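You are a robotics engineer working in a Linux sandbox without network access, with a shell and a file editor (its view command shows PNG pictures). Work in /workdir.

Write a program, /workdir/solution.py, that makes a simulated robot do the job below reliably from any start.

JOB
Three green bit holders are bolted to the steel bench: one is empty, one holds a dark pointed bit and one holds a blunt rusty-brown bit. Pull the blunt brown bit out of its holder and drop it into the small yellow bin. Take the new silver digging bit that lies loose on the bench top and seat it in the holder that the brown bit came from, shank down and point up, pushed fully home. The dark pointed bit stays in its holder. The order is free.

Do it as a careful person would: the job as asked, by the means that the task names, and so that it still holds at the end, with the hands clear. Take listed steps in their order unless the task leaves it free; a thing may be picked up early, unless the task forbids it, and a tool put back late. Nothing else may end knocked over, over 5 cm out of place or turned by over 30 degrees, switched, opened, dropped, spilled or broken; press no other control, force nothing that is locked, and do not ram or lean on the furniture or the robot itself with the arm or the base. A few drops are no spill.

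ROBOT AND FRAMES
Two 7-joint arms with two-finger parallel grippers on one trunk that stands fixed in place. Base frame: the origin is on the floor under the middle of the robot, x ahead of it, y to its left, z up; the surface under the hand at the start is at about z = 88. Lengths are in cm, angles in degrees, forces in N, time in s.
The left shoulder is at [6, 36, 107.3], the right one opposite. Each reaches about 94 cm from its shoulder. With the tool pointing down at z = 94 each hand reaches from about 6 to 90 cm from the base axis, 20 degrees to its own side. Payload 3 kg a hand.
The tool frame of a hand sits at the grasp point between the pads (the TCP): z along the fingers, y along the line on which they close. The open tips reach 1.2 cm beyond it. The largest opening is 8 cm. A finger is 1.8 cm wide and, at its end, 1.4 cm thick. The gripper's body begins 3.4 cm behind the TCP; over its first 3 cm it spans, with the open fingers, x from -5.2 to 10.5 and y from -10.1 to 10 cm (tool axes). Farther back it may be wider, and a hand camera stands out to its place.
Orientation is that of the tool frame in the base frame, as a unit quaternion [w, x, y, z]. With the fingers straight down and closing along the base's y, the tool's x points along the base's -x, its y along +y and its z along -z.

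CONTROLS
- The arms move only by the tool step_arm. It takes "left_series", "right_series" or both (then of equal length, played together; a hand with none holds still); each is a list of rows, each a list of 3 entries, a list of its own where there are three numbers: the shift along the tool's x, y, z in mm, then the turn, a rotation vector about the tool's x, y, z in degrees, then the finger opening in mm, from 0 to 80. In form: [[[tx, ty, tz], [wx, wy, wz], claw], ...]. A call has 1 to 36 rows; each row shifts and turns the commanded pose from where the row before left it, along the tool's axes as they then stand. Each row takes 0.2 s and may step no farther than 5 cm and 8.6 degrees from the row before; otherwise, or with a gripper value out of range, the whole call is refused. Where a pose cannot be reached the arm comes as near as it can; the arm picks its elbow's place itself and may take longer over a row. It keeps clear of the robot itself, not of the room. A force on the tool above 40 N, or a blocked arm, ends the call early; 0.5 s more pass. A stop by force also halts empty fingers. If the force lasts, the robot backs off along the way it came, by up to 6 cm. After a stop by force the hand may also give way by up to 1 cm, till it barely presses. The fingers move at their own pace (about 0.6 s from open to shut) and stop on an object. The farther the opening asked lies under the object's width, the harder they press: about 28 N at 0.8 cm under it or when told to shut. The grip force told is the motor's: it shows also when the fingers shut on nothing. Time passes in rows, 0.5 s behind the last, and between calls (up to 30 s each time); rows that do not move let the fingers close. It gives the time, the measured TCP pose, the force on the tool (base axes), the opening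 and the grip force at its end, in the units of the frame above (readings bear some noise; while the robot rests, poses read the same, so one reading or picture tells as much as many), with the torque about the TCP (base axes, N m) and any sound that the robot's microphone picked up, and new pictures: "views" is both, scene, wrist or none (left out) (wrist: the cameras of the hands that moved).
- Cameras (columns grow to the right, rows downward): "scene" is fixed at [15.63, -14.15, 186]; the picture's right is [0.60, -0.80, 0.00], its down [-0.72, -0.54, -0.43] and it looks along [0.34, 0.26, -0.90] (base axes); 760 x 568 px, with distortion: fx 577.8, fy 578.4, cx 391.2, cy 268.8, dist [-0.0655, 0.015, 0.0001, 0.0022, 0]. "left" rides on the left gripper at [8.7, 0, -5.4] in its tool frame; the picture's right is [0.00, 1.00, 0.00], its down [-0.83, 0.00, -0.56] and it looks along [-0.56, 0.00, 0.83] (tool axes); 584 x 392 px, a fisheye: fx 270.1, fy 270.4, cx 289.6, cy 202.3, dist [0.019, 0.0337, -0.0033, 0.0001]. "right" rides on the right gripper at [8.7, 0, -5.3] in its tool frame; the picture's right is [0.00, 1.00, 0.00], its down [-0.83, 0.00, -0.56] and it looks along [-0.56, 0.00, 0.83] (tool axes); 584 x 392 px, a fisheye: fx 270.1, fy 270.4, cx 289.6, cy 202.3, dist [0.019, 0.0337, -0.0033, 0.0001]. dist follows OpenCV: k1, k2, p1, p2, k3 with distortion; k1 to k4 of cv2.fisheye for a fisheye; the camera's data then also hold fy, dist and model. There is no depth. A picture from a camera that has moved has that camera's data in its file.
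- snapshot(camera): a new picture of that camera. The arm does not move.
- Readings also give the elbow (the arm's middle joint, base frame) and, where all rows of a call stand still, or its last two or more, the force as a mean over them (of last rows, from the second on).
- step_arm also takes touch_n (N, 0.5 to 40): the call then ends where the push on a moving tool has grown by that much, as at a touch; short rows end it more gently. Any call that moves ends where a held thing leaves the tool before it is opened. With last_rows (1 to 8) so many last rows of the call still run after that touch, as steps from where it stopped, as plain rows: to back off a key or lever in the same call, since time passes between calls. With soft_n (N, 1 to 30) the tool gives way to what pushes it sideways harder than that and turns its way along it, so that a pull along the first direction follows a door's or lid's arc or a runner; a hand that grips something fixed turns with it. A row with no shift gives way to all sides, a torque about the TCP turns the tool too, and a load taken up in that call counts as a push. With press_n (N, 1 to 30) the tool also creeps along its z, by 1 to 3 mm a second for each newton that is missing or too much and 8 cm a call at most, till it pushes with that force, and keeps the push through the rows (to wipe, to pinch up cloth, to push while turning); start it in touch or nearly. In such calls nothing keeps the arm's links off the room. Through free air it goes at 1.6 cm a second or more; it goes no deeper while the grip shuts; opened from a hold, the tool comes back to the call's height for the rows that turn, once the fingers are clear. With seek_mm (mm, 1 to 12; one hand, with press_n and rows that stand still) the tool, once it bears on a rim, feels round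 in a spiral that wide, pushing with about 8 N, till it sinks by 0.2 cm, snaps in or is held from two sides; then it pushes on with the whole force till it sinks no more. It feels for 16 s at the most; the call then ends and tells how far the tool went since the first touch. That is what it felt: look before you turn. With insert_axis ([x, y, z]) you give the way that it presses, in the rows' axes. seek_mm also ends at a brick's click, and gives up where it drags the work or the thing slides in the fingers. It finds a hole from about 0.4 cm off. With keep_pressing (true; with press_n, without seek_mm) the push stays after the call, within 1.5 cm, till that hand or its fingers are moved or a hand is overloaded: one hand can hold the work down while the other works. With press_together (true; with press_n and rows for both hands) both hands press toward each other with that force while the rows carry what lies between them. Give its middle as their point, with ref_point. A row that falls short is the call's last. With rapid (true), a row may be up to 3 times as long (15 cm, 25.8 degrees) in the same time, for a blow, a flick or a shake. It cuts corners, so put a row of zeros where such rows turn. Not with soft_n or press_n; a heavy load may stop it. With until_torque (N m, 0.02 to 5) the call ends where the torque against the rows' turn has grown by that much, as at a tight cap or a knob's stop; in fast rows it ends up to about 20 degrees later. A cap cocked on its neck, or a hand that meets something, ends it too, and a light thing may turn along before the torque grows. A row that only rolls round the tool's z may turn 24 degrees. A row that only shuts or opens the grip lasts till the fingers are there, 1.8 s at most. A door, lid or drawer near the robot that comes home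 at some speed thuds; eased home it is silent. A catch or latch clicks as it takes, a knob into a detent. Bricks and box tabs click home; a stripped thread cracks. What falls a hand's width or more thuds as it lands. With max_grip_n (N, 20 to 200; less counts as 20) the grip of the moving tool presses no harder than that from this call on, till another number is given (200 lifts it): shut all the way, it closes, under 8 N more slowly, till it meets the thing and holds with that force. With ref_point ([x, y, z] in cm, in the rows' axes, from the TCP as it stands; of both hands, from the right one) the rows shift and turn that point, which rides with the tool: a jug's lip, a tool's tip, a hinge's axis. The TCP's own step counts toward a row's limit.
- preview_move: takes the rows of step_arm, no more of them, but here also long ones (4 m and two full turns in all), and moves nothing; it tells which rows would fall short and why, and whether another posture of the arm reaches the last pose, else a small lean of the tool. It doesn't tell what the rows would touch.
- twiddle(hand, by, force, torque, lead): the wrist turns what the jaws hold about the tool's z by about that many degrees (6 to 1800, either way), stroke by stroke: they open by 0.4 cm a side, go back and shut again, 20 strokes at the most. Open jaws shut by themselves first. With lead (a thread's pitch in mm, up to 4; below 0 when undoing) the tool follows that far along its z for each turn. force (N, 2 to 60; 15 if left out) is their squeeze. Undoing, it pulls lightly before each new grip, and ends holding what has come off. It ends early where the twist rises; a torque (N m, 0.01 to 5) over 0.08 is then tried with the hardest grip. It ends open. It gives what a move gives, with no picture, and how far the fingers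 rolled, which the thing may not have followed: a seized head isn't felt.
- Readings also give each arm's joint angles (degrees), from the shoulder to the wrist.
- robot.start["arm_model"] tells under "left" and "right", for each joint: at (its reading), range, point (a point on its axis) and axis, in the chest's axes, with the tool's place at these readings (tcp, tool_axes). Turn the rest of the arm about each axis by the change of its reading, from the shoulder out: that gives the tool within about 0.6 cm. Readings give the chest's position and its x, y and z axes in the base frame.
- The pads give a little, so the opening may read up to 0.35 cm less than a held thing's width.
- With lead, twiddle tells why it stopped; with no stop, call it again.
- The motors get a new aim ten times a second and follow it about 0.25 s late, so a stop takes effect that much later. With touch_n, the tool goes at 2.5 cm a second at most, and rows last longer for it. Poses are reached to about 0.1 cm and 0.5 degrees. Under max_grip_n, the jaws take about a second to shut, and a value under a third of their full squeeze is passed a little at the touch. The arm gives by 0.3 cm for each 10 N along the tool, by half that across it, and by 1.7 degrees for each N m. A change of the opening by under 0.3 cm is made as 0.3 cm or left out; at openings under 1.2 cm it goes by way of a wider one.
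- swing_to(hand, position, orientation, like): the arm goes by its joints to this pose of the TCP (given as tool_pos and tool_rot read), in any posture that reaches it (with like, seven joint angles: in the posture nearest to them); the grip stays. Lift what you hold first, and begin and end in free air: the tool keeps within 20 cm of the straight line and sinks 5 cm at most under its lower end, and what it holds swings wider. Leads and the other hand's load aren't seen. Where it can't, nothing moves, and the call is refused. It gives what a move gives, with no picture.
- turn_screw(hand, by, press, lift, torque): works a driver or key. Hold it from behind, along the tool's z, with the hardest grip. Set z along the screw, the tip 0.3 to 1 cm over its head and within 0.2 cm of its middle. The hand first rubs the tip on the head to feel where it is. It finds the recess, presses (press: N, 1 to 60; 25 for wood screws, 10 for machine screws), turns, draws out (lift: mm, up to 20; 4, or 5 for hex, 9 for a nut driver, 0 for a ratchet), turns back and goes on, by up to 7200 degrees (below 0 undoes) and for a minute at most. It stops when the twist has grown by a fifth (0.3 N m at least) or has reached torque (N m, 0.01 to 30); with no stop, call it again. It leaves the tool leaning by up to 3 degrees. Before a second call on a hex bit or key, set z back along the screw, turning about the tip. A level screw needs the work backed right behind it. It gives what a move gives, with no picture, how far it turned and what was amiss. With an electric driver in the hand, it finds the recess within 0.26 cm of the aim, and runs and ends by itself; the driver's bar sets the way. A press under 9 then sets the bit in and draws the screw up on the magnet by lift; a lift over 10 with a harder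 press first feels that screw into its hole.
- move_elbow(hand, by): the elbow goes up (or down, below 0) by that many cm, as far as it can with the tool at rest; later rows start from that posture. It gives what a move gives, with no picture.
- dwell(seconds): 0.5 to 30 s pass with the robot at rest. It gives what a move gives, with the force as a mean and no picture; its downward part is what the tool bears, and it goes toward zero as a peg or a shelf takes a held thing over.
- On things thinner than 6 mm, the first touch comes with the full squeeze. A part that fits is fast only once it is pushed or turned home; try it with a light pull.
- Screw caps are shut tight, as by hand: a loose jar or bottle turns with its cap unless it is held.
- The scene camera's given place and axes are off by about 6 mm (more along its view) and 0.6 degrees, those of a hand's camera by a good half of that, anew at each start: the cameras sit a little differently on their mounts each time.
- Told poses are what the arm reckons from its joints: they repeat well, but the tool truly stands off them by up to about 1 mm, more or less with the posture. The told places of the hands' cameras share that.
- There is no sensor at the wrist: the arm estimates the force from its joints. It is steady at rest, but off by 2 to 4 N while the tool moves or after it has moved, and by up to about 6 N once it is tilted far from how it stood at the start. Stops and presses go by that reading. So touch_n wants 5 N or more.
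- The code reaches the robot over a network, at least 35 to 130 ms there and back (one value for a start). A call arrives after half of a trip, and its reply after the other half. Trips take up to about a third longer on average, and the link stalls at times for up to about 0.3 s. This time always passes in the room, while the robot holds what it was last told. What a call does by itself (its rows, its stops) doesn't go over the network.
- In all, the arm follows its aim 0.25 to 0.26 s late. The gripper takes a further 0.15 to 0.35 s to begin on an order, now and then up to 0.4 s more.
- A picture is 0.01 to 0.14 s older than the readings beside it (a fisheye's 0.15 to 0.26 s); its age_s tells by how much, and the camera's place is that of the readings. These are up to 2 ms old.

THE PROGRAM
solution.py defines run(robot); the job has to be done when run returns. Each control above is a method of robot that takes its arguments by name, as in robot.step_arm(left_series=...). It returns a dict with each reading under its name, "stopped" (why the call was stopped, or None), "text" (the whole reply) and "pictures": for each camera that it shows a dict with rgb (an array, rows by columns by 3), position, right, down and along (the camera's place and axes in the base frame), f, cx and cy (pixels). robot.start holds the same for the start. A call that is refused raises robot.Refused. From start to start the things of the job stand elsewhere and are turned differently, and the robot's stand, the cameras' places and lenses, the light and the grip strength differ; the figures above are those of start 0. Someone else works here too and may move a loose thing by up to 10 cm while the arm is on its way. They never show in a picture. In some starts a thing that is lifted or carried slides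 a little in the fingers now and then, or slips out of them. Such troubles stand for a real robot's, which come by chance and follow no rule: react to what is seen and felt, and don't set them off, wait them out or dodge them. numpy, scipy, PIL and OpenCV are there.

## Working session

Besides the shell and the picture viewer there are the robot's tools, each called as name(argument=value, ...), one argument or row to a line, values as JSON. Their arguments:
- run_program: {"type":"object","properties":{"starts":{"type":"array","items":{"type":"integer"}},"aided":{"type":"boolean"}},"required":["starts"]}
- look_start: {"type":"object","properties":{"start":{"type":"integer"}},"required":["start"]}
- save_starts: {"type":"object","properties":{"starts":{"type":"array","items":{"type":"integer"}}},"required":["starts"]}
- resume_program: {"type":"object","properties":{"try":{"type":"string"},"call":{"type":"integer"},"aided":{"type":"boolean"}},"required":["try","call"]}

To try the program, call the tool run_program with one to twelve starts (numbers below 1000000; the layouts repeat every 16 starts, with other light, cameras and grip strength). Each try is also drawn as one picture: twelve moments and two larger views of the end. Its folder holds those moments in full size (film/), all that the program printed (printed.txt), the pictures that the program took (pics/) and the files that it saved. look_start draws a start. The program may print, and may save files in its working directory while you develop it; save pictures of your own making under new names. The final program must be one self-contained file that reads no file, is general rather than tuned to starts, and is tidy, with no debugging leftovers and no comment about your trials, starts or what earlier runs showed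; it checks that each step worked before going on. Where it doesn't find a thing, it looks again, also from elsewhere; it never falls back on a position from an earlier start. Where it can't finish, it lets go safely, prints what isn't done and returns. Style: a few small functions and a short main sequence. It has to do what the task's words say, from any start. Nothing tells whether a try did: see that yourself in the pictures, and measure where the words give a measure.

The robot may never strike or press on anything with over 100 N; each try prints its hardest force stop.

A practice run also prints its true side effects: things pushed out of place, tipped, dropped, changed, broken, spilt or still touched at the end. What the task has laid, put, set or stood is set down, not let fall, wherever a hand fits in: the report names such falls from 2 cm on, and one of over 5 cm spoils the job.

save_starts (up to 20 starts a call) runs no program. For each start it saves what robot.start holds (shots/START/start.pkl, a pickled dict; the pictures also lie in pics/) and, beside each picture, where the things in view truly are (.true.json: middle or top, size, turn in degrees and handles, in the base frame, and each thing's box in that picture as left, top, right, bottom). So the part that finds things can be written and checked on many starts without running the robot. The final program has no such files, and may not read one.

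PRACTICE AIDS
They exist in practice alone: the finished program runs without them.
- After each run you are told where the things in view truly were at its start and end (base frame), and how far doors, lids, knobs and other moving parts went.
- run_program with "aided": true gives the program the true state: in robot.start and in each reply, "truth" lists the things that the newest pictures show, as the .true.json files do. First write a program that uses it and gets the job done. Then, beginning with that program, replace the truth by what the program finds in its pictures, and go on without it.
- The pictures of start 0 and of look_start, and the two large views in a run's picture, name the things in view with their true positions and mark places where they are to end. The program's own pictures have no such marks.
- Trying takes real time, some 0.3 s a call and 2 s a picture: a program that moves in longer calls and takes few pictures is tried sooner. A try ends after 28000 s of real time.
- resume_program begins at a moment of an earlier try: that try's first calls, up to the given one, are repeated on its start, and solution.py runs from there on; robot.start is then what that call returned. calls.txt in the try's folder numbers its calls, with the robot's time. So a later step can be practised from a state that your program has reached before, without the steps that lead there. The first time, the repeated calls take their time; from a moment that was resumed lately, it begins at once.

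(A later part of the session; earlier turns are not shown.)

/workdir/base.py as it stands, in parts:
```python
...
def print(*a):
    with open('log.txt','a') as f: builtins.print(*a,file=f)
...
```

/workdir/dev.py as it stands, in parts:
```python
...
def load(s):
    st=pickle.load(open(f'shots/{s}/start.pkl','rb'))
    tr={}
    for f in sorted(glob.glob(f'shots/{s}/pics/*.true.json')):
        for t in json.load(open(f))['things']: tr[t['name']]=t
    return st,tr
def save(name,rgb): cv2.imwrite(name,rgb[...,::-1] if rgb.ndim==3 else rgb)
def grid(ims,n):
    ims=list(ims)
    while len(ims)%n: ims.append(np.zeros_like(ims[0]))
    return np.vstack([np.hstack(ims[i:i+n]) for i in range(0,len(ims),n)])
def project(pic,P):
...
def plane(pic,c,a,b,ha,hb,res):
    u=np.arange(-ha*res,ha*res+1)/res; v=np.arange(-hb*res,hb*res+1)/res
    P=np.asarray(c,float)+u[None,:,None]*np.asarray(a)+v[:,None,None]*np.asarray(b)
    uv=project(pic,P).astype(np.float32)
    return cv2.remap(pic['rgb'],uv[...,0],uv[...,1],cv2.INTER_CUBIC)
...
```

run_program(
  starts=[4,5,6,7,8,9,10,11],
  aided=true,
)

```text
start 4: the program ran to its end; ended at 85 s after 72 calls; force stops 1, the hardest at 40 N; side effects: none; picture: runs/006_start4/film.png
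truly, at the start (base frame, cm): first bit holder middle [33.0, 7.0, 90.4], turned 90.0 degrees; blunt digging bit middle [33.0, 7.0, 92.4], turned 90.0 degrees; swarf bin middle [68.0, -2.1, 91.7], turned 165.0 degrees; new digging bit middle [54.0, -13.9, 89.6], turned -180.0 degrees; rivet press crank middle [45.0, -26.9, 110.3], turned to 0.0 degrees (shut 0.0, open 1130.0); rivet press ram middle [45.0, -32.0, 98.0], slid to 0.0 (shut 0.0, open 2.6); third tooth nut middle [52.0, 22.0, 94.0], turned to 45.0 degrees (shut -1080.0, open 60.0); first tooth nut middle [52.0, -2.0, 94.0], turned to 45.0 degrees (shut -1080.0, open 60.0); joining pin middle [71.0, -20.0, 90.9], slid to 0.0 (shut 0.0, open 1.0); second tooth nut middle [52.0, 10.0, 94.0], turned to 45.0 degrees (shut -1080.0, open 60.0); joining link middle [71.0, -20.0, 89.8], turned 90.0 degrees; headed boom pin middle [34.0, -10.0, 95.7], slid to 0.0 (shut 0.0, open 1.2); hub bearing middle [69.0, -38.0, 93.3], slid to 0.0 (shut 0.0, open 1.5); idler hub middle [69.0, -38.0, 90.2], turned 90.0 degrees; part-worn digging bit middle [33.0, 15.5, 93.0], turned 90.0 degrees; new spark plug middle [58.0, 40.0, 90.8], turned 90.0 degrees
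truly, at the end (base frame, cm): first bit holder middle [33.0, 7.0, 90.4], turned 90.0 degrees; blunt digging bit middle [68.1, -2.0, 91.6], turned 61.0 degrees; swarf bin middle [68.0, -2.1, 91.7], turned 165.0 degrees; new digging bit middle [33.0, 7.0, 93.3], turned 94.0 degrees; arbor press lever middle [44.4, -58.2, 134.4], turned to -0.0 degrees (shut 0.0, open 110.0); rivet press crank middle [45.0, -26.9, 110.3], turned to 0.0 degrees (shut 0.0, open 1130.0); arbor press ram middle [52.0, -64.0, 114.2], slid to -0.0 (shut 0.0, open 7.0)
truly, parts that move: rivet press crank turns from 0 (shut) to 1130 (open) degrees: 0 at the start, 0 to 0 on the way, 0 at the end; rivet press ram slides from 0 (shut) to 26 (open) mm: 0 at the start, 0 to 0 on the way, 0 at the end; third tooth nut turns from -1080 (shut) to 60 (open) degrees: 45 at the start, 45 to 45 on the way, 45 at the end; first tooth nut turns from -1080 (shut) to 60 (open) degrees: 45 at the start, 45 to 45 on the way, 45 at the end; joining pin slides from 0 (shut) to 10 (open) mm: 0 at the start, 0 to 0 on the way, 0 at the end; second tooth nut turns from -1080 (shut) to 60 (open) degrees: 45 at the start, 45 to 45 on the way, 45 at the end; headed boom pin slides from 0 (shut) to 12 (open) mm: 0 at the start, 0 to 0 on the way, 0 at the end; hub bearing slides from 0 (shut) to 15 (open) mm: 0 at the start, 0 to 0 on the way, 0 at the end

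start 5: the program ran to its end; ended at 88 s after 72 calls; force stops 0; side effects: none; picture: runs/006_start5/film.png
truly, at the start (base frame, cm): first bit holder middle [33.0, 12.0, 90.4], turned 90.0 degrees; blunt digging bit middle [33.0, 12.0, 92.4], turned 90.0 degrees; swarf bin middle [79.0, 4.7, 91.7], turned -57.0 degrees; new digging bit middle [54.0, -8.9, 89.6], turned -180.0 degrees; rivet press crank middle [45.0, -21.9, 110.3], turned to 0.0 degrees (shut 0.0, open 1130.0); rivet press ram middle [45.0, -27.0, 98.0], slid to 0.0 (shut 0.0, open 2.6); third tooth nut middle [52.0, 27.0, 94.0], turned to 45.0 degrees (shut -1080.0, open 60.0); second tooth nut middle [52.0, 15.0, 94.0], turned to 45.0 degrees (shut -1080.0, open 60.0); hub bearing middle [69.0, -33.0, 93.3], slid to 0.0 (shut 0.0, open 1.5); joining pin middle [71.0, -15.0, 90.9], slid to 0.0 (shut 0.0, open 1.0); part-worn digging bit middle [33.0, 20.5, 93.0], turned 90.0 degrees; idler hub middle [69.0, -33.0, 90.2], turned 90.0 degrees; joining link middle [71.0, -15.0, 89.8], turned 90.0 degrees; new spark plug middle [58.0, 45.0, 90.8], turned 90.0 degrees; headed boom pin middle [34.0, -5.0, 95.7], slid to 0.0 (shut 0.0, open 1.2); first tooth nut middle [52.0, 3.0, 94.0], turned to 45.0 degrees (shut -1080.0, open 60.0)
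truly, at the end (base frame, cm): first bit holder middle [33.0, 12.0, 90.4], turned 90.0 degrees; blunt digging bit middle [76.1, 3.4, 90.0], turned 64.0 degrees; swarf bin middle [78.8, 4.9, 91.7], turned -58.0 degrees; new digging bit middle [33.0, 12.0, 93.3], turned 96.0 degrees; arbor press lever middle [44.4, -53.2, 134.4], turned to -0.0 degrees (shut 0.0, open 110.0); rivet press crank middle [45.0, -21.9, 110.3], turned to 0.0 degrees (shut 0.0, open 1130.0); arbor press ram middle [52.0, -59.0, 114.2], slid to -0.0 (shut 0.0, open 7.0); rivet press ram middle [45.0, -27.0, 98.0], slid to 0.0 (shut 0.0, open 2.6)
truly, parts that move: rivet press crank turns from 0 (shut) to 1130 (open) degrees: 0 at the start, 0 to 0 on the way, 0 at the end; rivet press ram slides from 0 (shut) to 26 (open) mm: 0 at the start, 0 to 0 on the way, 0 at the end; third tooth nut turns from -1080 (shut) to 60 (open) degrees: 45 at the start, 45 to 45 on the way, 45 at the end; second tooth nut turns from -1080 (shut) to 60 (open) degrees: 45 at the start, 45 to 45 on the way, 45 at the end; hub bearing slides from 0 (shut) to 15 (open) mm: 0 at the start, 0 to 0 on the way, 0 at the end; joining pin slides from 0 (shut) to 10 (open) mm: 0 at the start, 0 to 0 on the way, 0 at the end; headed boom pin slides from 0 (shut) to 12 (open) mm: 0 at the start, 0 to 0 on the way, 0 at the end; first tooth nut turns from -1080 (shut) to 60 (open) degrees: 45 at the start, 45 to 45 on the way, 45 at the end

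start 6: the program ran to its end; ended at 85 s after 72 calls; force stops 0; side effects: none; picture: runs/006_start6/film.png
truly, at the start (base frame, cm): first bit holder middle [38.0, 7.0, 90.4], turned 90.0 degrees; blunt digging bit middle [38.0, 7.0, 92.4], turned 90.0 degrees; swarf bin middle [81.7, 20.1, 91.7], turned 72.0 degrees; new digging bit middle [59.0, -13.9, 89.6], turned -180.0 degrees; rivet press crank middle [50.0, -26.9, 110.3], turned to 0.0 degrees (shut 0.0, open 1130.0); third tooth nut middle [57.0, 22.0, 94.0], turned to 45.0 degrees (shut -1080.0, open 60.0); first tooth nut middle [57.0, -2.0, 94.0], turned to 45.0 degrees (shut -1080.0, open 60.0); headed boom pin middle [39.0, -10.0, 95.7], slid to 0.0 (shut 0.0, open 1.2); second tooth nut middle [57.0, 10.0, 94.0], turned to 45.0 degrees (shut -1080.0, open 60.0); rivet press ram middle [50.0, -32.0, 98.0], slid to 0.0 (shut 0.0, open 2.6); part-worn digging bit middle [38.0, 15.5, 93.0], turned 90.0 degrees; new spark plug middle [63.0, 40.0, 90.8], turned 90.0 degrees; joining pin middle [76.0, -20.0, 90.9], slid to 0.0 (shut 0.0, open 1.0); joining link middle [76.0, -20.0, 89.8], turned 90.0 degrees; hub bearing middle [74.0, -38.0, 93.3], slid to 0.0 (shut 0.0, open 1.5); new oil filter middle [76.0, 47.0, 92.4], turned 90.0 degrees
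truly, at the end (base frame, cm): first bit holder middle [38.0, 7.0, 90.4], turned 90.0 degrees; blunt digging bit middle [82.2, 20.0, 91.6], turned 78.0 degrees; swarf bin middle [81.7, 20.1, 91.7], turned 72.0 degrees; new digging bit middle [38.0, 7.0, 93.3], turned 90.0 degrees; arbor press lever middle [49.4, -58.2, 134.4], turned to -0.0 degrees (shut 0.0, open 110.0); rivet press crank middle [50.0, -26.9, 110.3], turned to 0.0 degrees (shut 0.0, open 1130.0); rivet press ram middle [50.0, -32.0, 98.0], slid to 0.0 (shut 0.0, open 2.6); arbor press ram middle [57.0, -64.0, 114.2], slid to -0.0 (shut 0.0, open 7.0)
truly, parts that move: rivet press crank turns from 0 (shut) to 1130 (open) degrees: 0 at the start, 0 to 0 on the way, 0 at the end; third tooth nut turns from -1080 (shut) to 60 (open) degrees: 45 at the start, 45 to 45 on the way, 45 at the end; first tooth nut turns from -1080 (shut) to 60 (open) degrees: 45 at the start, 45 to 45 on the way, 45 at the end; headed boom pin slides from 0 (shut) to 12 (open) mm: 0 at the start, 0 to 0 on the way, 0 at the end; second tooth nut turns from -1080 (shut) to 60 (open) degrees: 45 at the start, 45 to 45 on the way, 45 at the end; rivet press ram slides from 0 (shut) to 26 (open) mm: 0 at the start, 0 to 0 on the way, 0 at the end; joining pin slides from 0 (shut) to 10 (open) mm: 0 at the start, 0 to 0 on the way, 0 at the end; hub bearing slides from 0 (shut) to 15 (open) mm: 0 at the start, 0 to 0 on the way, 0 at the end

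start 7: the program ran to its end; ended at 89 s after 72 calls; force stops 0; side effects: none; picture: runs/006_start7/film.png
truly, at the start (base frame, cm): first bit holder middle [38.0, 7.0, 90.4], turned 90.0 degrees; blunt digging bit middle [38.0, 7.0, 92.4], turned 90.0 degrees; swarf bin middle [83.5, 15.9, 91.7], turned -100.0 degrees; new digging bit middle [59.0, -13.9, 89.6], turned -180.0 degrees; rivet press crank middle [50.0, -26.9, 110.3], turned to 0.0 degrees (shut 0.0, open 1130.0); rivet press ram middle [50.0, -32.0, 98.0], slid to 0.0 (shut 0.0, open 2.6); hub bearing middle [74.0, -38.0, 93.3], slid to 0.0 (shut 0.0, open 1.5); third tooth nut middle [57.0, 22.0, 94.0], turned to 45.0 degrees (shut -1080.0, open 60.0); joining pin middle [76.0, -20.0, 90.9], slid to 0.0 (shut 0.0, open 1.0); joining link middle [76.0, -20.0, 89.8], turned 90.0 degrees; idler hub middle [74.0, -38.0, 90.2], turned 90.0 degrees; new spark plug middle [63.0, 40.0, 90.8], turned 90.0 degrees; first tooth nut middle [57.0, -2.0, 94.0], turned to 45.0 degrees (shut -1080.0, open 60.0); used oil filter middle [60.0, 62.5, 98.9], turned 90.0 degrees; arbor press ram middle [57.0, -64.0, 114.2], slid to -0.0 (shut 0.0, open 7.0); headed boom pin middle [39.0, -10.0, 95.7], slid to 0.0 (shut 0.0, open 1.2)
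truly, at the end (base frame, cm): first bit holder middle [38.0, 7.0, 90.4], turned 90.0 degrees; blunt digging bit middle [81.3, 17.1, 89.9], turned 81.0 degrees; swarf bin middle [83.2, 16.0, 91.7], turned -100.0 degrees; new digging bit middle [38.0, 7.0, 93.3], turned 90.0 degrees; arbor press lever middle [49.4, -58.2, 134.4], turned to -0.0 degrees (shut 0.0, open 110.0); rivet press crank middle [50.0, -26.9, 110.3], turned to 0.0 degrees (shut 0.0, open 1130.0); rivet press ram middle [50.0, -32.0, 98.0], slid to 0.0 (shut 0.0, open 2.6); arbor press ram middle [57.0, -64.0, 114.2], slid to -0.0 (shut 0.0, open 7.0)
truly, parts that move: rivet press crank turns from 0 (shut) to 1130 (open) degrees: 0 at the start, 0 to 0 on the way, 0 at the end; rivet press ram slides from 0 (shut) to 26 (open) mm: 0 at the start, 0 to 0 on the way, 0 at the end; hub bearing slides from 0 (shut) to 15 (open) mm: 0 at the start, 0 to 0 on the way, 0 at the end; third tooth nut turns from -1080 (shut) to 60 (open) degrees: 45 at the start, 45 to 45 on the way, 45 at the end; joining pin slides from 0 (shut) to 10 (open) mm: 0 at the start, 0 to 0 on the way, 0 at the end; first tooth nut turns from -1080 (shut) to 60 (open) degrees: 45 at the start, 45 to 45 on the way, 45 at the end; arbor press ram slides from 0 (shut) to 70 (open) mm: -0 at the start, -0 to -0 on the way, -0 at the end; headed boom pin slides from 0 (shut) to 12 (open) mm: 0 at the start, 0 to 0 on the way, 0 at the end

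start 8: the program ran to its end; ended at 84 s after 72 calls; force stops 0; side effects: none; picture: runs/006_start8/film.png
truly, at the start (base frame, cm): first bit holder middle [33.0, 7.0, 90.4], turned 90.0 degrees; blunt digging bit middle [33.0, 7.0, 92.4], turned 90.0 degrees; swarf bin middle [76.9, 4.3, 91.7], turned 157.0 degrees; new digging bit middle [54.0, -13.9, 89.6], turned -180.0 degrees; rivet press crank middle [45.0, -26.9, 110.3], turned to 0.0 degrees (shut 0.0, open 1130.0); third tooth nut middle [52.0, 22.0, 94.0], turned to 45.0 degrees (shut -1080.0, open 60.0); rivet press ram middle [45.0, -32.0, 98.0], slid to 0.0 (shut 0.0, open 2.6); second tooth nut middle [52.0, 10.0, 94.0], turned to 45.0 degrees (shut -1080.0, open 60.0); first tooth nut middle [52.0, -2.0, 94.0], turned to 45.0 degrees (shut -1080.0, open 60.0); part-worn digging bit middle [33.0, 15.5, 93.0], turned 90.0 degrees; headed boom pin middle [34.0, -10.0, 95.7], slid to 0.0 (shut 0.0, open 1.2); joining pin middle [71.0, -20.0, 90.9], slid to 0.0 (shut 0.0, open 1.0); new spark plug middle [58.0, 40.0, 90.8], turned 90.0 degrees; joining link middle [71.0, -20.0, 89.8], turned 90.0 degrees; hub bearing middle [69.0, -38.0, 93.3], slid to 0.0 (shut 0.0, open 1.5); idler hub middle [69.0, -38.0, 90.2], turned 90.0 degrees
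truly, at the end (base frame, cm): first bit holder middle [33.0, 7.0, 90.4], turned 90.0 degrees; blunt digging bit middle [77.4, 4.2, 91.6], turned 66.0 degrees; swarf bin middle [76.9, 4.3, 91.7], turned 157.0 degrees; new digging bit middle [33.0, 7.0, 93.3], turned 98.0 degrees; arbor press lever middle [44.4, -58.2, 134.4], turned to -0.0 degrees (shut 0.0, open 110.0); rivet press crank middle [45.0, -26.9, 110.3], turned to 0.0 degrees (shut 0.0, open 1130.0); arbor press ram middle [52.0, -64.0, 114.2], slid to -0.0 (shut 0.0, open 7.0)
truly, parts that move: rivet press crank turns from 0 (shut) to 1130 (open) degrees: 0 at the start, 0 to 0 on the way, 0 at the end; third tooth nut turns from -1080 (shut) to 60 (open) degrees: 45 at the start, 45 to 45 on the way, 45 at the end; rivet press ram slides from 0 (shut) to 26 (open) mm: 0 at the start, 0 to 0 on the way, 0 at the end; second tooth nut turns from -1080 (shut) to 60 (open) degrees: 45 at the start, 45 to 45 on the way, 45 at the end; first tooth nut turns from -1080 (shut) to 60 (open) degrees: 45 at the start, 45 to 45 on the way, 45 at the end; headed boom pin slides from 0 (shut) to 12 (open) mm: 0 at the start, 0 to 0 on the way, 0 at the end; joining pin slides from 0 (shut) to 10 (open) mm: 0 at the start, 0 to 0 on the way, 0 at the end; hub bearing slides from 0 (shut) to 15 (open) mm: 0 at the start, 0 to 0 on the way, 0 at the end

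start 9: the program ran to its end; ended at 82 s after 72 calls; force stops 0; side effects: none; picture: runs/006_start9/film.png
truly, at the start (base frame, cm): first bit holder middle [33.0, 7.0, 90.4], turned 90.0 degrees; blunt digging bit middle [33.0, 7.0, 92.4], turned 90.0 degrees; swarf bin middle [69.2, 11.6, 91.7], turned 116.0 degrees; new digging bit middle [54.0, -13.9, 89.6], turned -180.0 degrees; rivet press crank middle [45.0, -26.9, 110.3], turned to 0.0 degrees (shut 0.0, open 1130.0); rivet press ram middle [45.0, -32.0, 98.0], slid to 0.0 (shut 0.0, open 2.6); third tooth nut middle [52.0, 22.0, 94.0], turned to 45.0 degrees (shut -1080.0, open 60.0); second tooth nut middle [52.0, 10.0, 94.0], turned to 45.0 degrees (shut -1080.0, open 60.0); arbor press lever middle [44.4, -58.2, 134.4], turned to -0.0 degrees (shut 0.0, open 110.0); hub bearing middle [69.0, -38.0, 93.3], slid to 0.0 (shut 0.0, open 1.5); joining pin middle [71.0, -20.0, 90.9], slid to 0.0 (shut 0.0, open 1.0); new spark plug middle [58.0, 40.0, 90.8], turned 90.0 degrees; joining link middle [71.0, -20.0, 89.8], turned 90.0 degrees; part-worn digging bit middle [33.0, 15.5, 93.0], turned 90.0 degrees; idler hub middle [69.0, -38.0, 90.2], turned 90.0 degrees; first tooth nut middle [52.0, -2.0, 94.0], turned to 45.0 degrees (shut -1080.0, open 60.0)
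truly, at the end (base frame, cm): first bit holder middle [33.0, 7.0, 90.4], turned 90.0 degrees; blunt digging bit middle [69.3, 11.6, 91.6], turned 71.0 degrees; swarf bin middle [69.2, 11.6, 91.7], turned 115.0 degrees; new digging bit middle [33.0, 7.0, 93.3], turned 85.0 degrees; arbor press lever middle [44.4, -58.2, 134.4], turned to -0.0 degrees (shut 0.0, open 110.0); rivet press crank middle [45.0, -26.9, 110.3], turned to 0.0 degrees (shut 0.0, open 1130.0); arbor press ram middle [52.0, -64.0, 114.2], slid to -0.0 (shut 0.0, open 7.0)
truly, parts that move: rivet press crank turns from 0 (shut) to 1130 (open) degrees: 0 at the start, 0 to 0 on the way, 0 at the end; rivet press ram slides from 0 (shut) to 26 (open) mm: 0 at the start, 0 to 0 on the way, 0 at the end; third tooth nut turns from -1080 (shut) to 60 (open) degrees: 45 at the start, 45 to 45 on the way, 45 at the end; second tooth nut turns from -1080 (shut) to 60 (open) degrees: 45 at the start, 45 to 45 on the way, 45 at the end; arbor press lever turns from 0 (shut) to 110 (open) degrees: -0 at the start, -0 to -0 on the way, -0 at the end; hub bearing slides from 0 (shut) to 15 (open) mm: 0 at the start, 0 to 0 on the way, 0 at the end; joining pin slides from 0 (shut) to 10 (open) mm: 0 at the start, 0 to 0 on the way, 0 at the end; first tooth nut turns from -1080 (shut) to 60 (open) degrees: 45 at the start, 45 to 45 on the way, 45 at the end

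start 10: the program ran to its end; ended at 89 s after 72 calls; force stops 0; side effects: none; picture: runs/006_start10/film.png
truly, at the start (base frame, cm): first bit holder middle [33.0, 2.0, 90.4], turned 90.0 degrees; blunt digging bit middle [33.0, 2.0, 92.4], turned 90.0 degrees; swarf bin middle [76.5, 3.7, 91.7], turned 15.0 degrees; new digging bit middle [54.0, -18.9, 89.6], turned -180.0 degrees; rivet press crank middle [45.0, -31.9, 110.3], turned to 0.0 degrees (shut 0.0, open 1130.0); third tooth nut middle [52.0, 17.0, 94.0], turned to 45.0 degrees (shut -1080.0, open 60.0); second tooth nut middle [52.0, 5.0, 94.0], turned to 45.0 degrees (shut -1080.0, open 60.0); hub bearing middle [69.0, -43.0, 93.3], slid to 0.0 (shut 0.0, open 1.5); arbor press lever middle [44.4, -63.2, 134.4], turned to -0.0 degrees (shut 0.0, open 110.0); joining pin middle [71.0, -25.0, 90.9], slid to 0.0 (shut 0.0, open 1.0); idler hub middle [69.0, -43.0, 90.2], turned 90.0 degrees; arbor press ram middle [52.0, -69.0, 114.2], slid to -0.0 (shut 0.0, open 7.0); joining link middle [71.0, -25.0, 89.8], turned 90.0 degrees; new spark plug middle [58.0, 35.0, 90.8], turned 90.0 degrees; headed boom pin middle [34.0, -15.0, 95.7], slid to 0.0 (shut 0.0, open 1.2); first tooth nut middle [52.0, -7.0, 94.0], turned to 45.0 degrees (shut -1080.0, open 60.0)
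truly, at the end (base frame, cm): first bit holder middle [33.0, 2.0, 90.4], turned 90.0 degrees; blunt digging bit middle [77.0, 3.5, 91.6], turned 65.0 degrees; swarf bin middle [76.5, 3.7, 91.7], turned 15.0 degrees; new digging bit middle [33.1, 2.0, 93.3], turned 90.0 degrees; rivet press crank middle [45.0, -31.9, 110.3], turned to 0.0 degrees (shut 0.0, open 1130.0); arbor press lever middle [44.4, -63.2, 134.4], turned to -0.0 degrees (shut 0.0, open 110.0); headed boom pin middle [34.0, -15.0, 95.7], slid to 0.0 (shut 0.0, open 1.2)
truly, parts that move: rivet press crank turns from 0 (shut) to 1130 (open) degrees: 0 at the start, 0 to 0 on the way, 0 at the end; third tooth nut turns from -1080 (shut) to 60 (open) degrees: 45 at the start, 45 to 45 on the way, 45 at the end; second tooth nut turns from -1080 (shut) to 60 (open) degrees: 45 at the start, 45 to 45 on the way, 45 at the end; hub bearing slides from 0 (shut) to 15 (open) mm: 0 at the start, 0 to 0 on the way, 0 at the end; arbor press lever turns from 0 (shut) to 110 (open) degrees: -0 at the start, -0 to -0 on the way, -0 at the end; joining pin slides from 0 (shut) to 10 (open) mm: 0 at the start, 0 to 0 on the way, 0 at the end; arbor press ram slides from 0 (shut) to 70 (open) mm: -0 at the start, -0 to -0 on the way, -0 at the end; headed boom pin slides from 0 (shut) to 12 (open) mm: 0 at the start, 0 to 0 on the way, 0 at the end

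start 11: the program ran to its end; ended at 85 s after 72 calls; force stops 1, the hardest at 40 N; side effects: none; picture: runs/006_start11/film.png
truly, at the start (base frame, cm): first bit holder middle [33.0, 12.0, 90.4], turned 90.0 degrees; blunt digging bit middle [33.0, 12.0, 92.4], turned 90.0 degrees; swarf bin middle [69.6, 18.0, 91.7], turned 76.0 degrees; new digging bit middle [54.0, -8.9, 89.6], turned -180.0 degrees; rivet press crank middle [45.0, -21.9, 110.3], turned to 0.0 degrees (shut 0.0, open 1130.0); third tooth nut middle [52.0, 27.0, 94.0], turned to 45.0 degrees (shut -1080.0, open 60.0); part-worn digging bit middle [33.0, 20.5, 93.0], turned 90.0 degrees; second tooth nut middle [52.0, 15.0, 94.0], turned to 45.0 degrees (shut -1080.0, open 60.0); rivet press ram middle [45.0, -27.0, 98.0], slid to 0.0 (shut 0.0, open 2.6); new spark plug middle [58.0, 45.0, 90.8], turned 90.0 degrees; first tooth nut middle [52.0, 3.0, 94.0], turned to 45.0 degrees (shut -1080.0, open 60.0); joining pin middle [71.0, -15.0, 90.9], slid to 0.0 (shut 0.0, open 1.0); hub bearing middle [69.0, -33.0, 93.3], slid to 0.0 (shut 0.0, open 1.5); arbor press lever middle [44.4, -53.2, 134.4], turned to -0.0 degrees (shut 0.0, open 110.0); joining link middle [71.0, -15.0, 89.8], turned 90.0 degrees; headed boom pin middle [34.0, -5.0, 95.7], slid to 0.0 (shut 0.0, open 1.2)
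truly, at the end (base frame, cm): first bit holder middle [33.0, 12.0, 90.4], turned 90.0 degrees; blunt digging bit middle [69.6, 18.0, 91.6], turned 74.0 degrees; swarf bin middle [69.6, 18.0, 91.7], turned 76.0 degrees; new digging bit middle [33.0, 12.0, 93.3], turned 90.0 degrees; arbor press lever middle [44.4, -53.2, 134.4], turned to -0.0 degrees (shut 0.0, open 110.0); rivet press crank middle [45.0, -21.9, 110.3], turned to 0.0 degrees (shut 0.0, open 1130.0); arbor press ram middle [52.0, -59.0, 114.2], slid to -0.0 (shut 0.0, open 7.0)
truly, parts that move: rivet press crank turns from 0 (shut) to 1130 (open) degrees: 0 at the start, 0 to 0 on the way, 0 at the end; third tooth nut turns from -1080 (shut) to 60 (open) degrees: 45 at the start, 45 to 45 on the way, 45 at the end; second tooth nut turns from -1080 (shut) to 60 (open) degrees: 45 at the start, 45 to 45 on the way, 45 at the end; rivet press ram slides from 0 (shut) to 26 (open) mm: 0 at the start, 0 to 0 on the way, 0 at the end; first tooth nut turns from -1080 (shut) to 60 (open) degrees: 45 at the start, 45 to 45 on the way, 45 at the end; joining pin slides from 0 (shut) to 10 (open) mm: 0 at the start, 0 to 0 on the way, 0 at the end; hub bearing slides from 0 (shut) to 15 (open) mm: 0 at the start, 0 to 0 on the way, 0 at the end; arbor press lever turns from 0 (shut) to 110 (open) degrees: -0 at the start, -0 to -0 on the way, -0 at the end
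```

```bash
cd /workdir; for D in $(ls -d runs/006*); do echo $D; grep -E "PULL|TRUE (pulled|inbin|view|around|odd|above|lost|pressed)|stopped" $D/log.txt | sed 's/ digging bit//; s/   TRUE//; s/q \[.*\] stopped/stopped/' | cut -c1-170; done
```

```text
runs/006_start10
PULL [-3.4, 0.2, -11.1] 43.2
 pulled 31.9 blunt [33.1, 2.0, 100.8] 90.0 0 in tool [-0.15, -0.04, 1.87] 3.2
 inbin 38.1 blunt [76.5, 3.7, 93.3] 65.0 9 in tool [-0.06, 0.02, 1.93] 3.2
 view 43.4 new [54.0, -18.9, 89.6] -180.0 89 in tool [-3.7, -0.17, 12.77] 6.01
 around 48.3 new [54.0, -18.9, 89.6] -180.0 89 in tool [0.11, 0.04, 0.05] 6.01
 above 57.7 new [33.0, 2.0, 98.8] 90.0 1 in tool [0.06, 0.02, 0.06] 3.5
left move [33.   1.4 97.7] err [ 0.04 -0.07  2.31] 0.38 F [-0.9, 0.0, 1.6] w 0.0 30.5 stopped in row 5 (left hand): the force on the tool changed by as much as was asked;
 pressed 77.5 new [33.1, 1.9, 93.3] 90.0 3 in tool [-0.03, 0.6, 5.33] 0.0
runs/006_start11
PULL [5.1, 0.4, -11.9] 42.7
 pulled 30.1 blunt [33.0, 12.0, 100.7] 90.0 1 in tool [0.03, 0.03, 1.98] 3.2
 inbin 35.6 blunt [69.5, 18.0, 93.3] 74.0 0 in tool [0.01, -0.03, 1.96] 3.2
 view 41.7 new [54.0, -8.9, 89.6] -180.0 89 in tool [-3.85, -0.07, 12.59] 5.98
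 around 47.8 new [54.0, -8.9, 89.6] -180.0 89 in tool [0.1, -0.04, 0.13] 5.98
 above 57.3 new [33.2, 12.1, 98.8] 90.0 1 in tool [0.12, 0.06, 0.17] 3.5
left move [33.  11.4 97.7] err [ 0.03 -0.08  2.27] 0.47 F [0.3, 1.0, 0.9] w 0.0 33.2 stopped in row 5 (left hand): the force on the tool changed by as much as was asked; 
left grip 0 [33.07, 11.34, 98.6] F [-0.4, -0.2, 2.1] w 0.99 0.0 stopped in row 6 (left hand): the force on the tool passed its limit at 40 N (the readings are from after 
 pressed 75.2 new [33.0, 12.0, 93.3] 90.0 1 in tool [0.09, 0.62, 5.3] 0.99
runs/006_start4
PULL [0.1, -1.6, -14.4] 43.0
 pulled 30.8 blunt [33.1, 7.0, 100.7] 90.0 1 in tool [-0.1, 0.01, 1.99] 3.19
 inbin 36.3 blunt [68.0, -2.1, 93.2] 58.0 1 in tool [-0.07, 0.04, 2.01] 3.19
 view 41.5 new [54.0, -13.9, 89.6] -180.0 89 in tool [-3.81, -0.05, 12.79] 6.01
 around 46.3 new [54.0, -13.9, 89.6] -180.0 89 in tool [0.04, 0.01, -0.05] 6.01
 above 56.5 new [32.9, 7.1, 96.9] 94.0 0 in tool [-1.83, 0.02, -0.12] 3.08
left move [33.   6.4 97.7] err [-0.01 -0.08  2.31] 0.43 F [3.3, 1.2, -2.5] w 0.0 29.4 stopped in row 5 (left hand): the force on the tool changed by as much as was asked;
left grip 0 [33.13, 6.3, 98.67] F [-1.6, 0.4, -0.6] w 0.0 0.0 stopped in row 6 (left hand): the force on the tool passed its limit at 40 N (the readings are from after th
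 pressed 74.6 new [33.0, 7.0, 93.3] 94.0 1 in tool [0.18, 0.7, 5.37] 0.0
runs/006_start5
PULL [2.0, 0.9, -17.6] 31.9
 pulled 31.7 blunt [33.0, 12.0, 100.8] 90.0 0 in tool [0.0, 0.05, 1.88] 3.21
 inbin 37.8 blunt [78.9, 4.7, 93.8] 67.0 14 in tool [0.05, -0.07, 1.87] 3.21
 view 43.4 new [54.0, -8.9, 89.6] -180.0 89 in tool [-3.84, -0.12, 12.64] 6.0
 around 48.3 new [54.0, -8.9, 89.6] -180.0 89 in tool [0.09, -0.03, 0.12] 6.0
 above 58.2 new [33.3, 12.1, 98.8] 96.0 1 in tool [0.11, -0.01, 0.24] 3.48
left move [32.76 11.99 94.49] err [-0.    0.02  0.16] 0.16 F [-2.7, 1.2, -0.4] w 3.48 32.1 stopped in row 8 (left hand): the force on the tool changed by as much as was a
left move [33.  11.4 97.7] err [ 0.03 -0.02  2.34] 0.2 F [0.1, 0.3, -0.9] w 0.0 24.4 stopped in row 5 (left hand): the force on the tool changed by as much as was asked; 
 pressed 77.5 new [33.1, 11.9, 93.3] 96.0 2 in tool [0.03, 0.6, 5.36] 0.0
runs/006_start6
PULL [-0.1, 1.4, -15.0] 29.3
 pulled 30.7 blunt [37.9, 7.0, 100.8] 90.0 0 in tool [0.02, 0.06, 1.9] 3.19
 inbin 36.5 blunt [81.7, 20.1, 93.4] 78.0 9 in tool [0.01, 0.01, 1.87] 3.19
 view 42.1 new [59.0, -13.9, 89.6] -180.0 89 in tool [-3.8, -0.13, 12.76] 6.0
 around 46.7 new [59.0, -13.9, 89.6] -180.0 89 in tool [0.14, -0.03, 0.08] 6.0
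 above 55.6 new [38.1, 7.0, 98.9] 90.0 1 in tool [0.18, -0.0, 0.14] 3.51
left move [38.   6.4 97.7] err [-0.01  0.03  2.29] 0.26 F [-0.2, -0.2, -0.7] w 0.0 21.8 stopped in row 6 (left hand): the force on the tool changed by as much as was aske
 pressed 74.9 new [38.0, 7.0, 93.3] 90.0 1 in tool [0.11, 0.67, 5.33] 0.0
runs/006_start7
PULL [0.3, 1.8, -12.1] 34.9
 pulled 31.8 blunt [38.0, 7.0, 101.0] 90.0 1 in tool [-0.05, 0.0, 1.8] 3.19
 inbin 38.0 blunt [83.5, 15.9, 94.2] 76.0 16 in tool [-0.06, -0.05, 1.9] 3.19
 view 43.9 new [59.0, -13.9, 89.6] -180.0 89 in tool [-3.75, 0.09, 12.77] 6.01
 around 48.7 new [59.0, -13.9, 89.6] -180.0 89 in tool [0.13, 0.03, 0.07] 6.01
 above 58.5 new [38.1, 7.1, 98.8] 90.0 1 in tool [0.13, 0.0, 0.12] 3.5
left move [38.   6.4 97.7] err [0.05 0.01 2.33] 0.58 F [0.8, 0.1, 1.0] w 0.0 26.5 stopped in row 5 (left hand): the force on the tool changed by as much as was asked; the
 pressed 78.0 new [38.1, 7.0, 93.3] 90.0 2 in tool [0.05, 0.68, 5.35] 0.0
runs/006_start8
PULL [-2.1, -0.3, -13.3] 45.1
 pulled 30.2 blunt [32.9, 7.0, 100.8] 90.0 0 in tool [0.03, -0.05, 1.92] 3.21
 inbin 36.0 blunt [76.9, 4.4, 93.3] 66.0 9 in tool [-0.01, 0.01, 1.98] 3.21
 view 41.2 new [54.0, -13.9, 89.6] -180.0 89 in tool [-3.85, 0.07, 12.85] 6.0
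 around 45.9 new [54.0, -13.9, 89.6] -180.0 89 in tool [0.06, 0.02, 0.08] 6.0
 above 55.0 new [33.3, 7.0, 98.7] 97.0 0 in tool [0.05, 0.08, 0.36] 3.45
left move [33.   6.4 97.7] err [0.02 0.   2.32] 0.11 F [0.3, -0.9, -0.3] w 0.0 34.7 stopped in row 5 (left hand): the force on the tool changed by as much as was asked; t
 pressed 74.0 new [33.1, 6.9, 93.3] 98.0 2 in tool [0.05, 0.67, 5.34] 0.0
runs/006_start9
PULL [-1.4, -0.2, -12.6] 43.4
 pulled 29.6 blunt [33.1, 7.1, 100.8] 90.0 1 in tool [-0.03, 0.0, 1.89] 3.19
 inbin 34.9 blunt [69.3, 11.6, 93.3] 69.0 1 in tool [-0.1, 0.01, 1.89] 3.19
 view 40.0 new [54.0, -13.9, 89.6] -180.0 89 in tool [-3.74, 0.1, 12.69] 6.01
 around 44.4 new [54.0, -13.9, 89.6] -180.0 89 in tool [0.11, -0.03, 0.08] 6.01
 above 53.3 new [33.1, 7.0, 98.9] 85.0 1 in tool [0.09, 0.07, 0.23] 3.48
left move [33.   6.4 97.7] err [-0.07 -0.05  2.3 ] 0.41 F [-0.1, 0.1, 0.0] w 0.0 34.1 stopped in row 5 (left hand): the force on the tool changed by as much as was asked;
 pressed 72.1 new [33.0, 7.0, 93.3] 85.0 1 in tool [0.1, 0.69, 5.32] 0.0
```

```bash
cd /workdir; grep -A9 "TRUE gripped" runs/006_start4/log.txt | cut -c1-200; cat >> dev.py <<'E'
def pics(D):
    return pickle.load(open(D+'/mypics.pkl','rb'))
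RUNS=sorted(glob.glob('runs/00[56]_*'))
E
python -c "
from dev import *
P=pics('runs/006_start4'); print([p.get('tag') for p in P])
ims=[p['rgb'] for p in P if p.get('tag') in('holder','new','held')][:12]
save('v/a.png',cv2.resize(grid(ims,4),None,fx=.7,fy=.7,interpolation=cv2.INTER_AREA))
"
```

```text
   TRUE gripped 48.1 new digging bit [54.0, -13.9, 89.6] -180.0 89 in tool [0.04, -0.01, -0.03] 3.52
left move [ 54.  -14.   98.7] err [ 0.01 -0.04  0.01] 0.2 F [0.5, 0.0, -2.3] w 3.52 43.2 q [14.4, 36.8, 40.7, 87.7, -25.5, 65.3, -29.8] None
   TRUE lifted 49.8 new digging bit [54.0, -14.0, 98.7] 180.0 89 in tool [0.04, -0.01, 0.01] 3.52
left move [ 41.    7.  103.7] err [-0.02 -0.07  0.05] 0.36 F [-1.8, -6.1, -3.5] w 3.48 42.4 q [19.3, -15.3, 41.0, 159.4, -112.4, 66.6, -25.0] None
   TRUE upright 54.2 new digging bit [40.9, 7.0, 102.6] 90.0 1 in tool [-1.15, -0.07, -0.08] 3.48
left move [33.   7.  98.7] err [0.02 0.12 0.03] 0.41 F [-1.8, -5.1, -3.9] w 3.08 42.0 q [26.3, -10.1, 50.4, 164.7, -100.5, 77.7, -19.8] None
   TRUE above 56.5 new digging bit [32.9, 7.1, 96.9] 94.0 0 in tool [-1.83, 0.02, -0.12] 3.08
left move [33.12  7.02 99.23] err [-0.03  0.04 -0.01] 0.0 F [-2.1, -5.8, -2.5] w 3.08 42.0 q [26.5, -11.2, 50.1, 164.5, -99.7, 76.9, -20.7] None
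left move [33.12  7.02 96.43] err [-0.   -0.04  0.19] 0.18 F [-3.4, -4.8, 6.1] w 3.06 40.8 q [25.1, -1.8, 51.4, 163.3, -102.4, 84.7, -17.3] None
   TRUE in 59.6 new digging bit [33.0, 7.0, 94.7] 94.0 0 in tool [-1.92, -0.01, -0.12] 3.06
['over', 'holder', 'holder', 'holder', 'holder', 'holder', 'pulled', 'bin', 'overbin', 'overbin', 'inbin', 'dropped', 'after', 'new', 'new', 'new', 'around', 'held', 'held', 'held', 'held', 'held', 'released', 'standing', 'standing', 'press', 'press', 'standing', 'standing', 'end', None]
```

View /workdir/v/a.png

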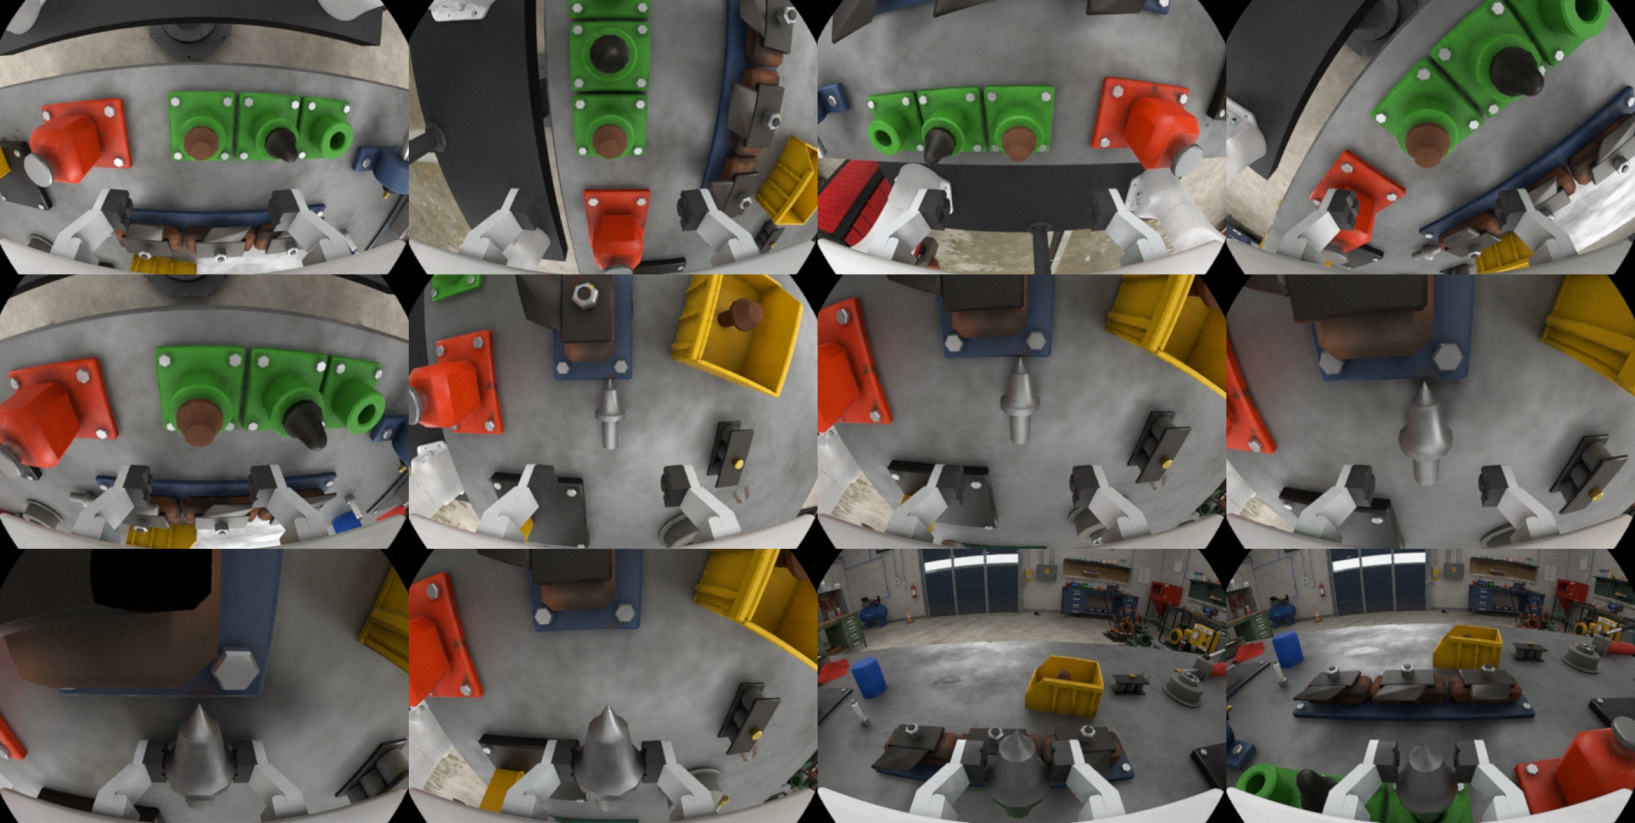

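```bash
cd /workdir; cat > vis.py <<'E'
import cv2
import numpy as np
from scipy import ndimage
from scipy.optimize import least_squares
from scipy.spatial.transform import Rotation
from dev import project
X,Y,Z=np.eye(3)
def unit(v): return v/np.linalg.norm(v,axis=-1,keepdims=True)
def rays(pic,px):
    K=np.array([[pic['f'],0,pic['cx']],[0,pic['fy'],pic['cy']],[0,0,1]])
    und=cv2.fisheye.undistortPoints if pic['model']=='fisheye' else cv2.undistortPoints
    n=und(np.asarray(px,float).reshape(-1,1,2),K,np.asarray(pic['dist'],float)).reshape(-1,2)
    return unit(n[:,:1]*pic['right']+n[:,1:]*pic['down']+pic['along'])
def on_plane(pic,px,z):
    d=rays(pic,px); return pic['position']+d*(z-pic['position'][2])/d[:,2:]
def hsv(pic):
    rgb=cv2.GaussianBlur(pic['rgb'].astype(np.float32),(0,0),.7)+1
    hi,lo=rgb.max(2),rgb.min(2)
    grey=rgb[(hi>50)&(hi<240)&(lo>.75*hi)]
    cast=np.median(grey/grey.mean(1,keepdims=True),axis=0)
    return cv2.split(cv2.cvtColor(rgb/cast/256,cv2.COLOR_RGB2HSV))
E
python - <<'E'
from dev import *
from vis import *
np.set_printoptions(precision=2,suppress=True,linewidth=200)
import collections
S=collections.defaultdict(list)
def samp(key,p,c,r):
    g=np.random.default_rng(0).uniform(-r,r,(60,3)); g[:,2]=0
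    uv=project(p,c+g).round().astype(int); H=np.dstack(hsv(p)); v=H[uv[:,1],uv[:,0]]; S[key].append(np.median(v,0))
for D in RUNS:
    P=pics(D); t=P[1]['truth']; h=np.array(t['first bit holder']['centre']); b=np.array(t['swarf bin']['centre'])
    for nm,p in(('scene',P[0]),('hand',P[1]),('hand',P[3])):
        samp(nm+' brown',p,h+[0,0,4],.5); samp(nm+' green',p,h+[0,3,-1.4],.4); samp(nm+' red',p,h+[1,-12,-1.4],.4); samp(nm+' dark',p,h+[0,8.5,4],.5)
    samp('scene yellow',P[0],b,3); samp('hand yellow',P[8],b+[-2,0,0],3)
    samp('hand brown held',P[8],np.array(P[8]['truth']['blunt digging bit']['centre']),.5)
for k,v in S.items(): print(k,np.min(v,0),np.median(v,0),np.max(v,0))
ims=[]
for D in RUNS[::2]:
    p=pics(D)[0]; ims.append(plane(p,[60,0,90],[0,-1,0],[-1,0,0],50,40,5))
save('v/a.png',grid(ims,3))
E
```

```text
scene brown [18.56  0.47  0.36] [19.24  0.48  0.41] [108.61   0.59   0.54]
scene green [46.95  0.49  0.28] [108.71   0.6    0.4 ] [110.05   0.67   0.52]
scene red [7.6  0.71 0.58] [8.46 0.77 0.67] [10.13  0.85  0.81]
scene dark [26.68  0.08  0.12] [46.06  0.12  0.15] [108.57   0.59   0.41]
hand brown [18.6   0.48  0.32] [19.12  0.48  0.41] [19.52  0.49  0.46]
hand green [108.38   0.57   0.31] [109.21   0.63   0.4 ] [110.16   0.69   0.48]
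hand red [7.56 0.7  0.46] [8.68 0.79 0.64] [9.62 0.86 0.8 ]
hand dark [28.35  0.07  0.1 ] [34.3   0.11  0.15] [44.09  0.15  0.26]
scene yellow [41.43  0.83  0.62] [42.05  0.87  0.71] [43.05  0.9   0.86]
hand yellow [41.04  0.78  0.5 ] [42.02  0.84  0.75] [43.5   0.92  0.8 ]
hand brown held [18.71  0.48  0.17] [19.04  0.5   0.28] [20.49  0.55  0.33]
```

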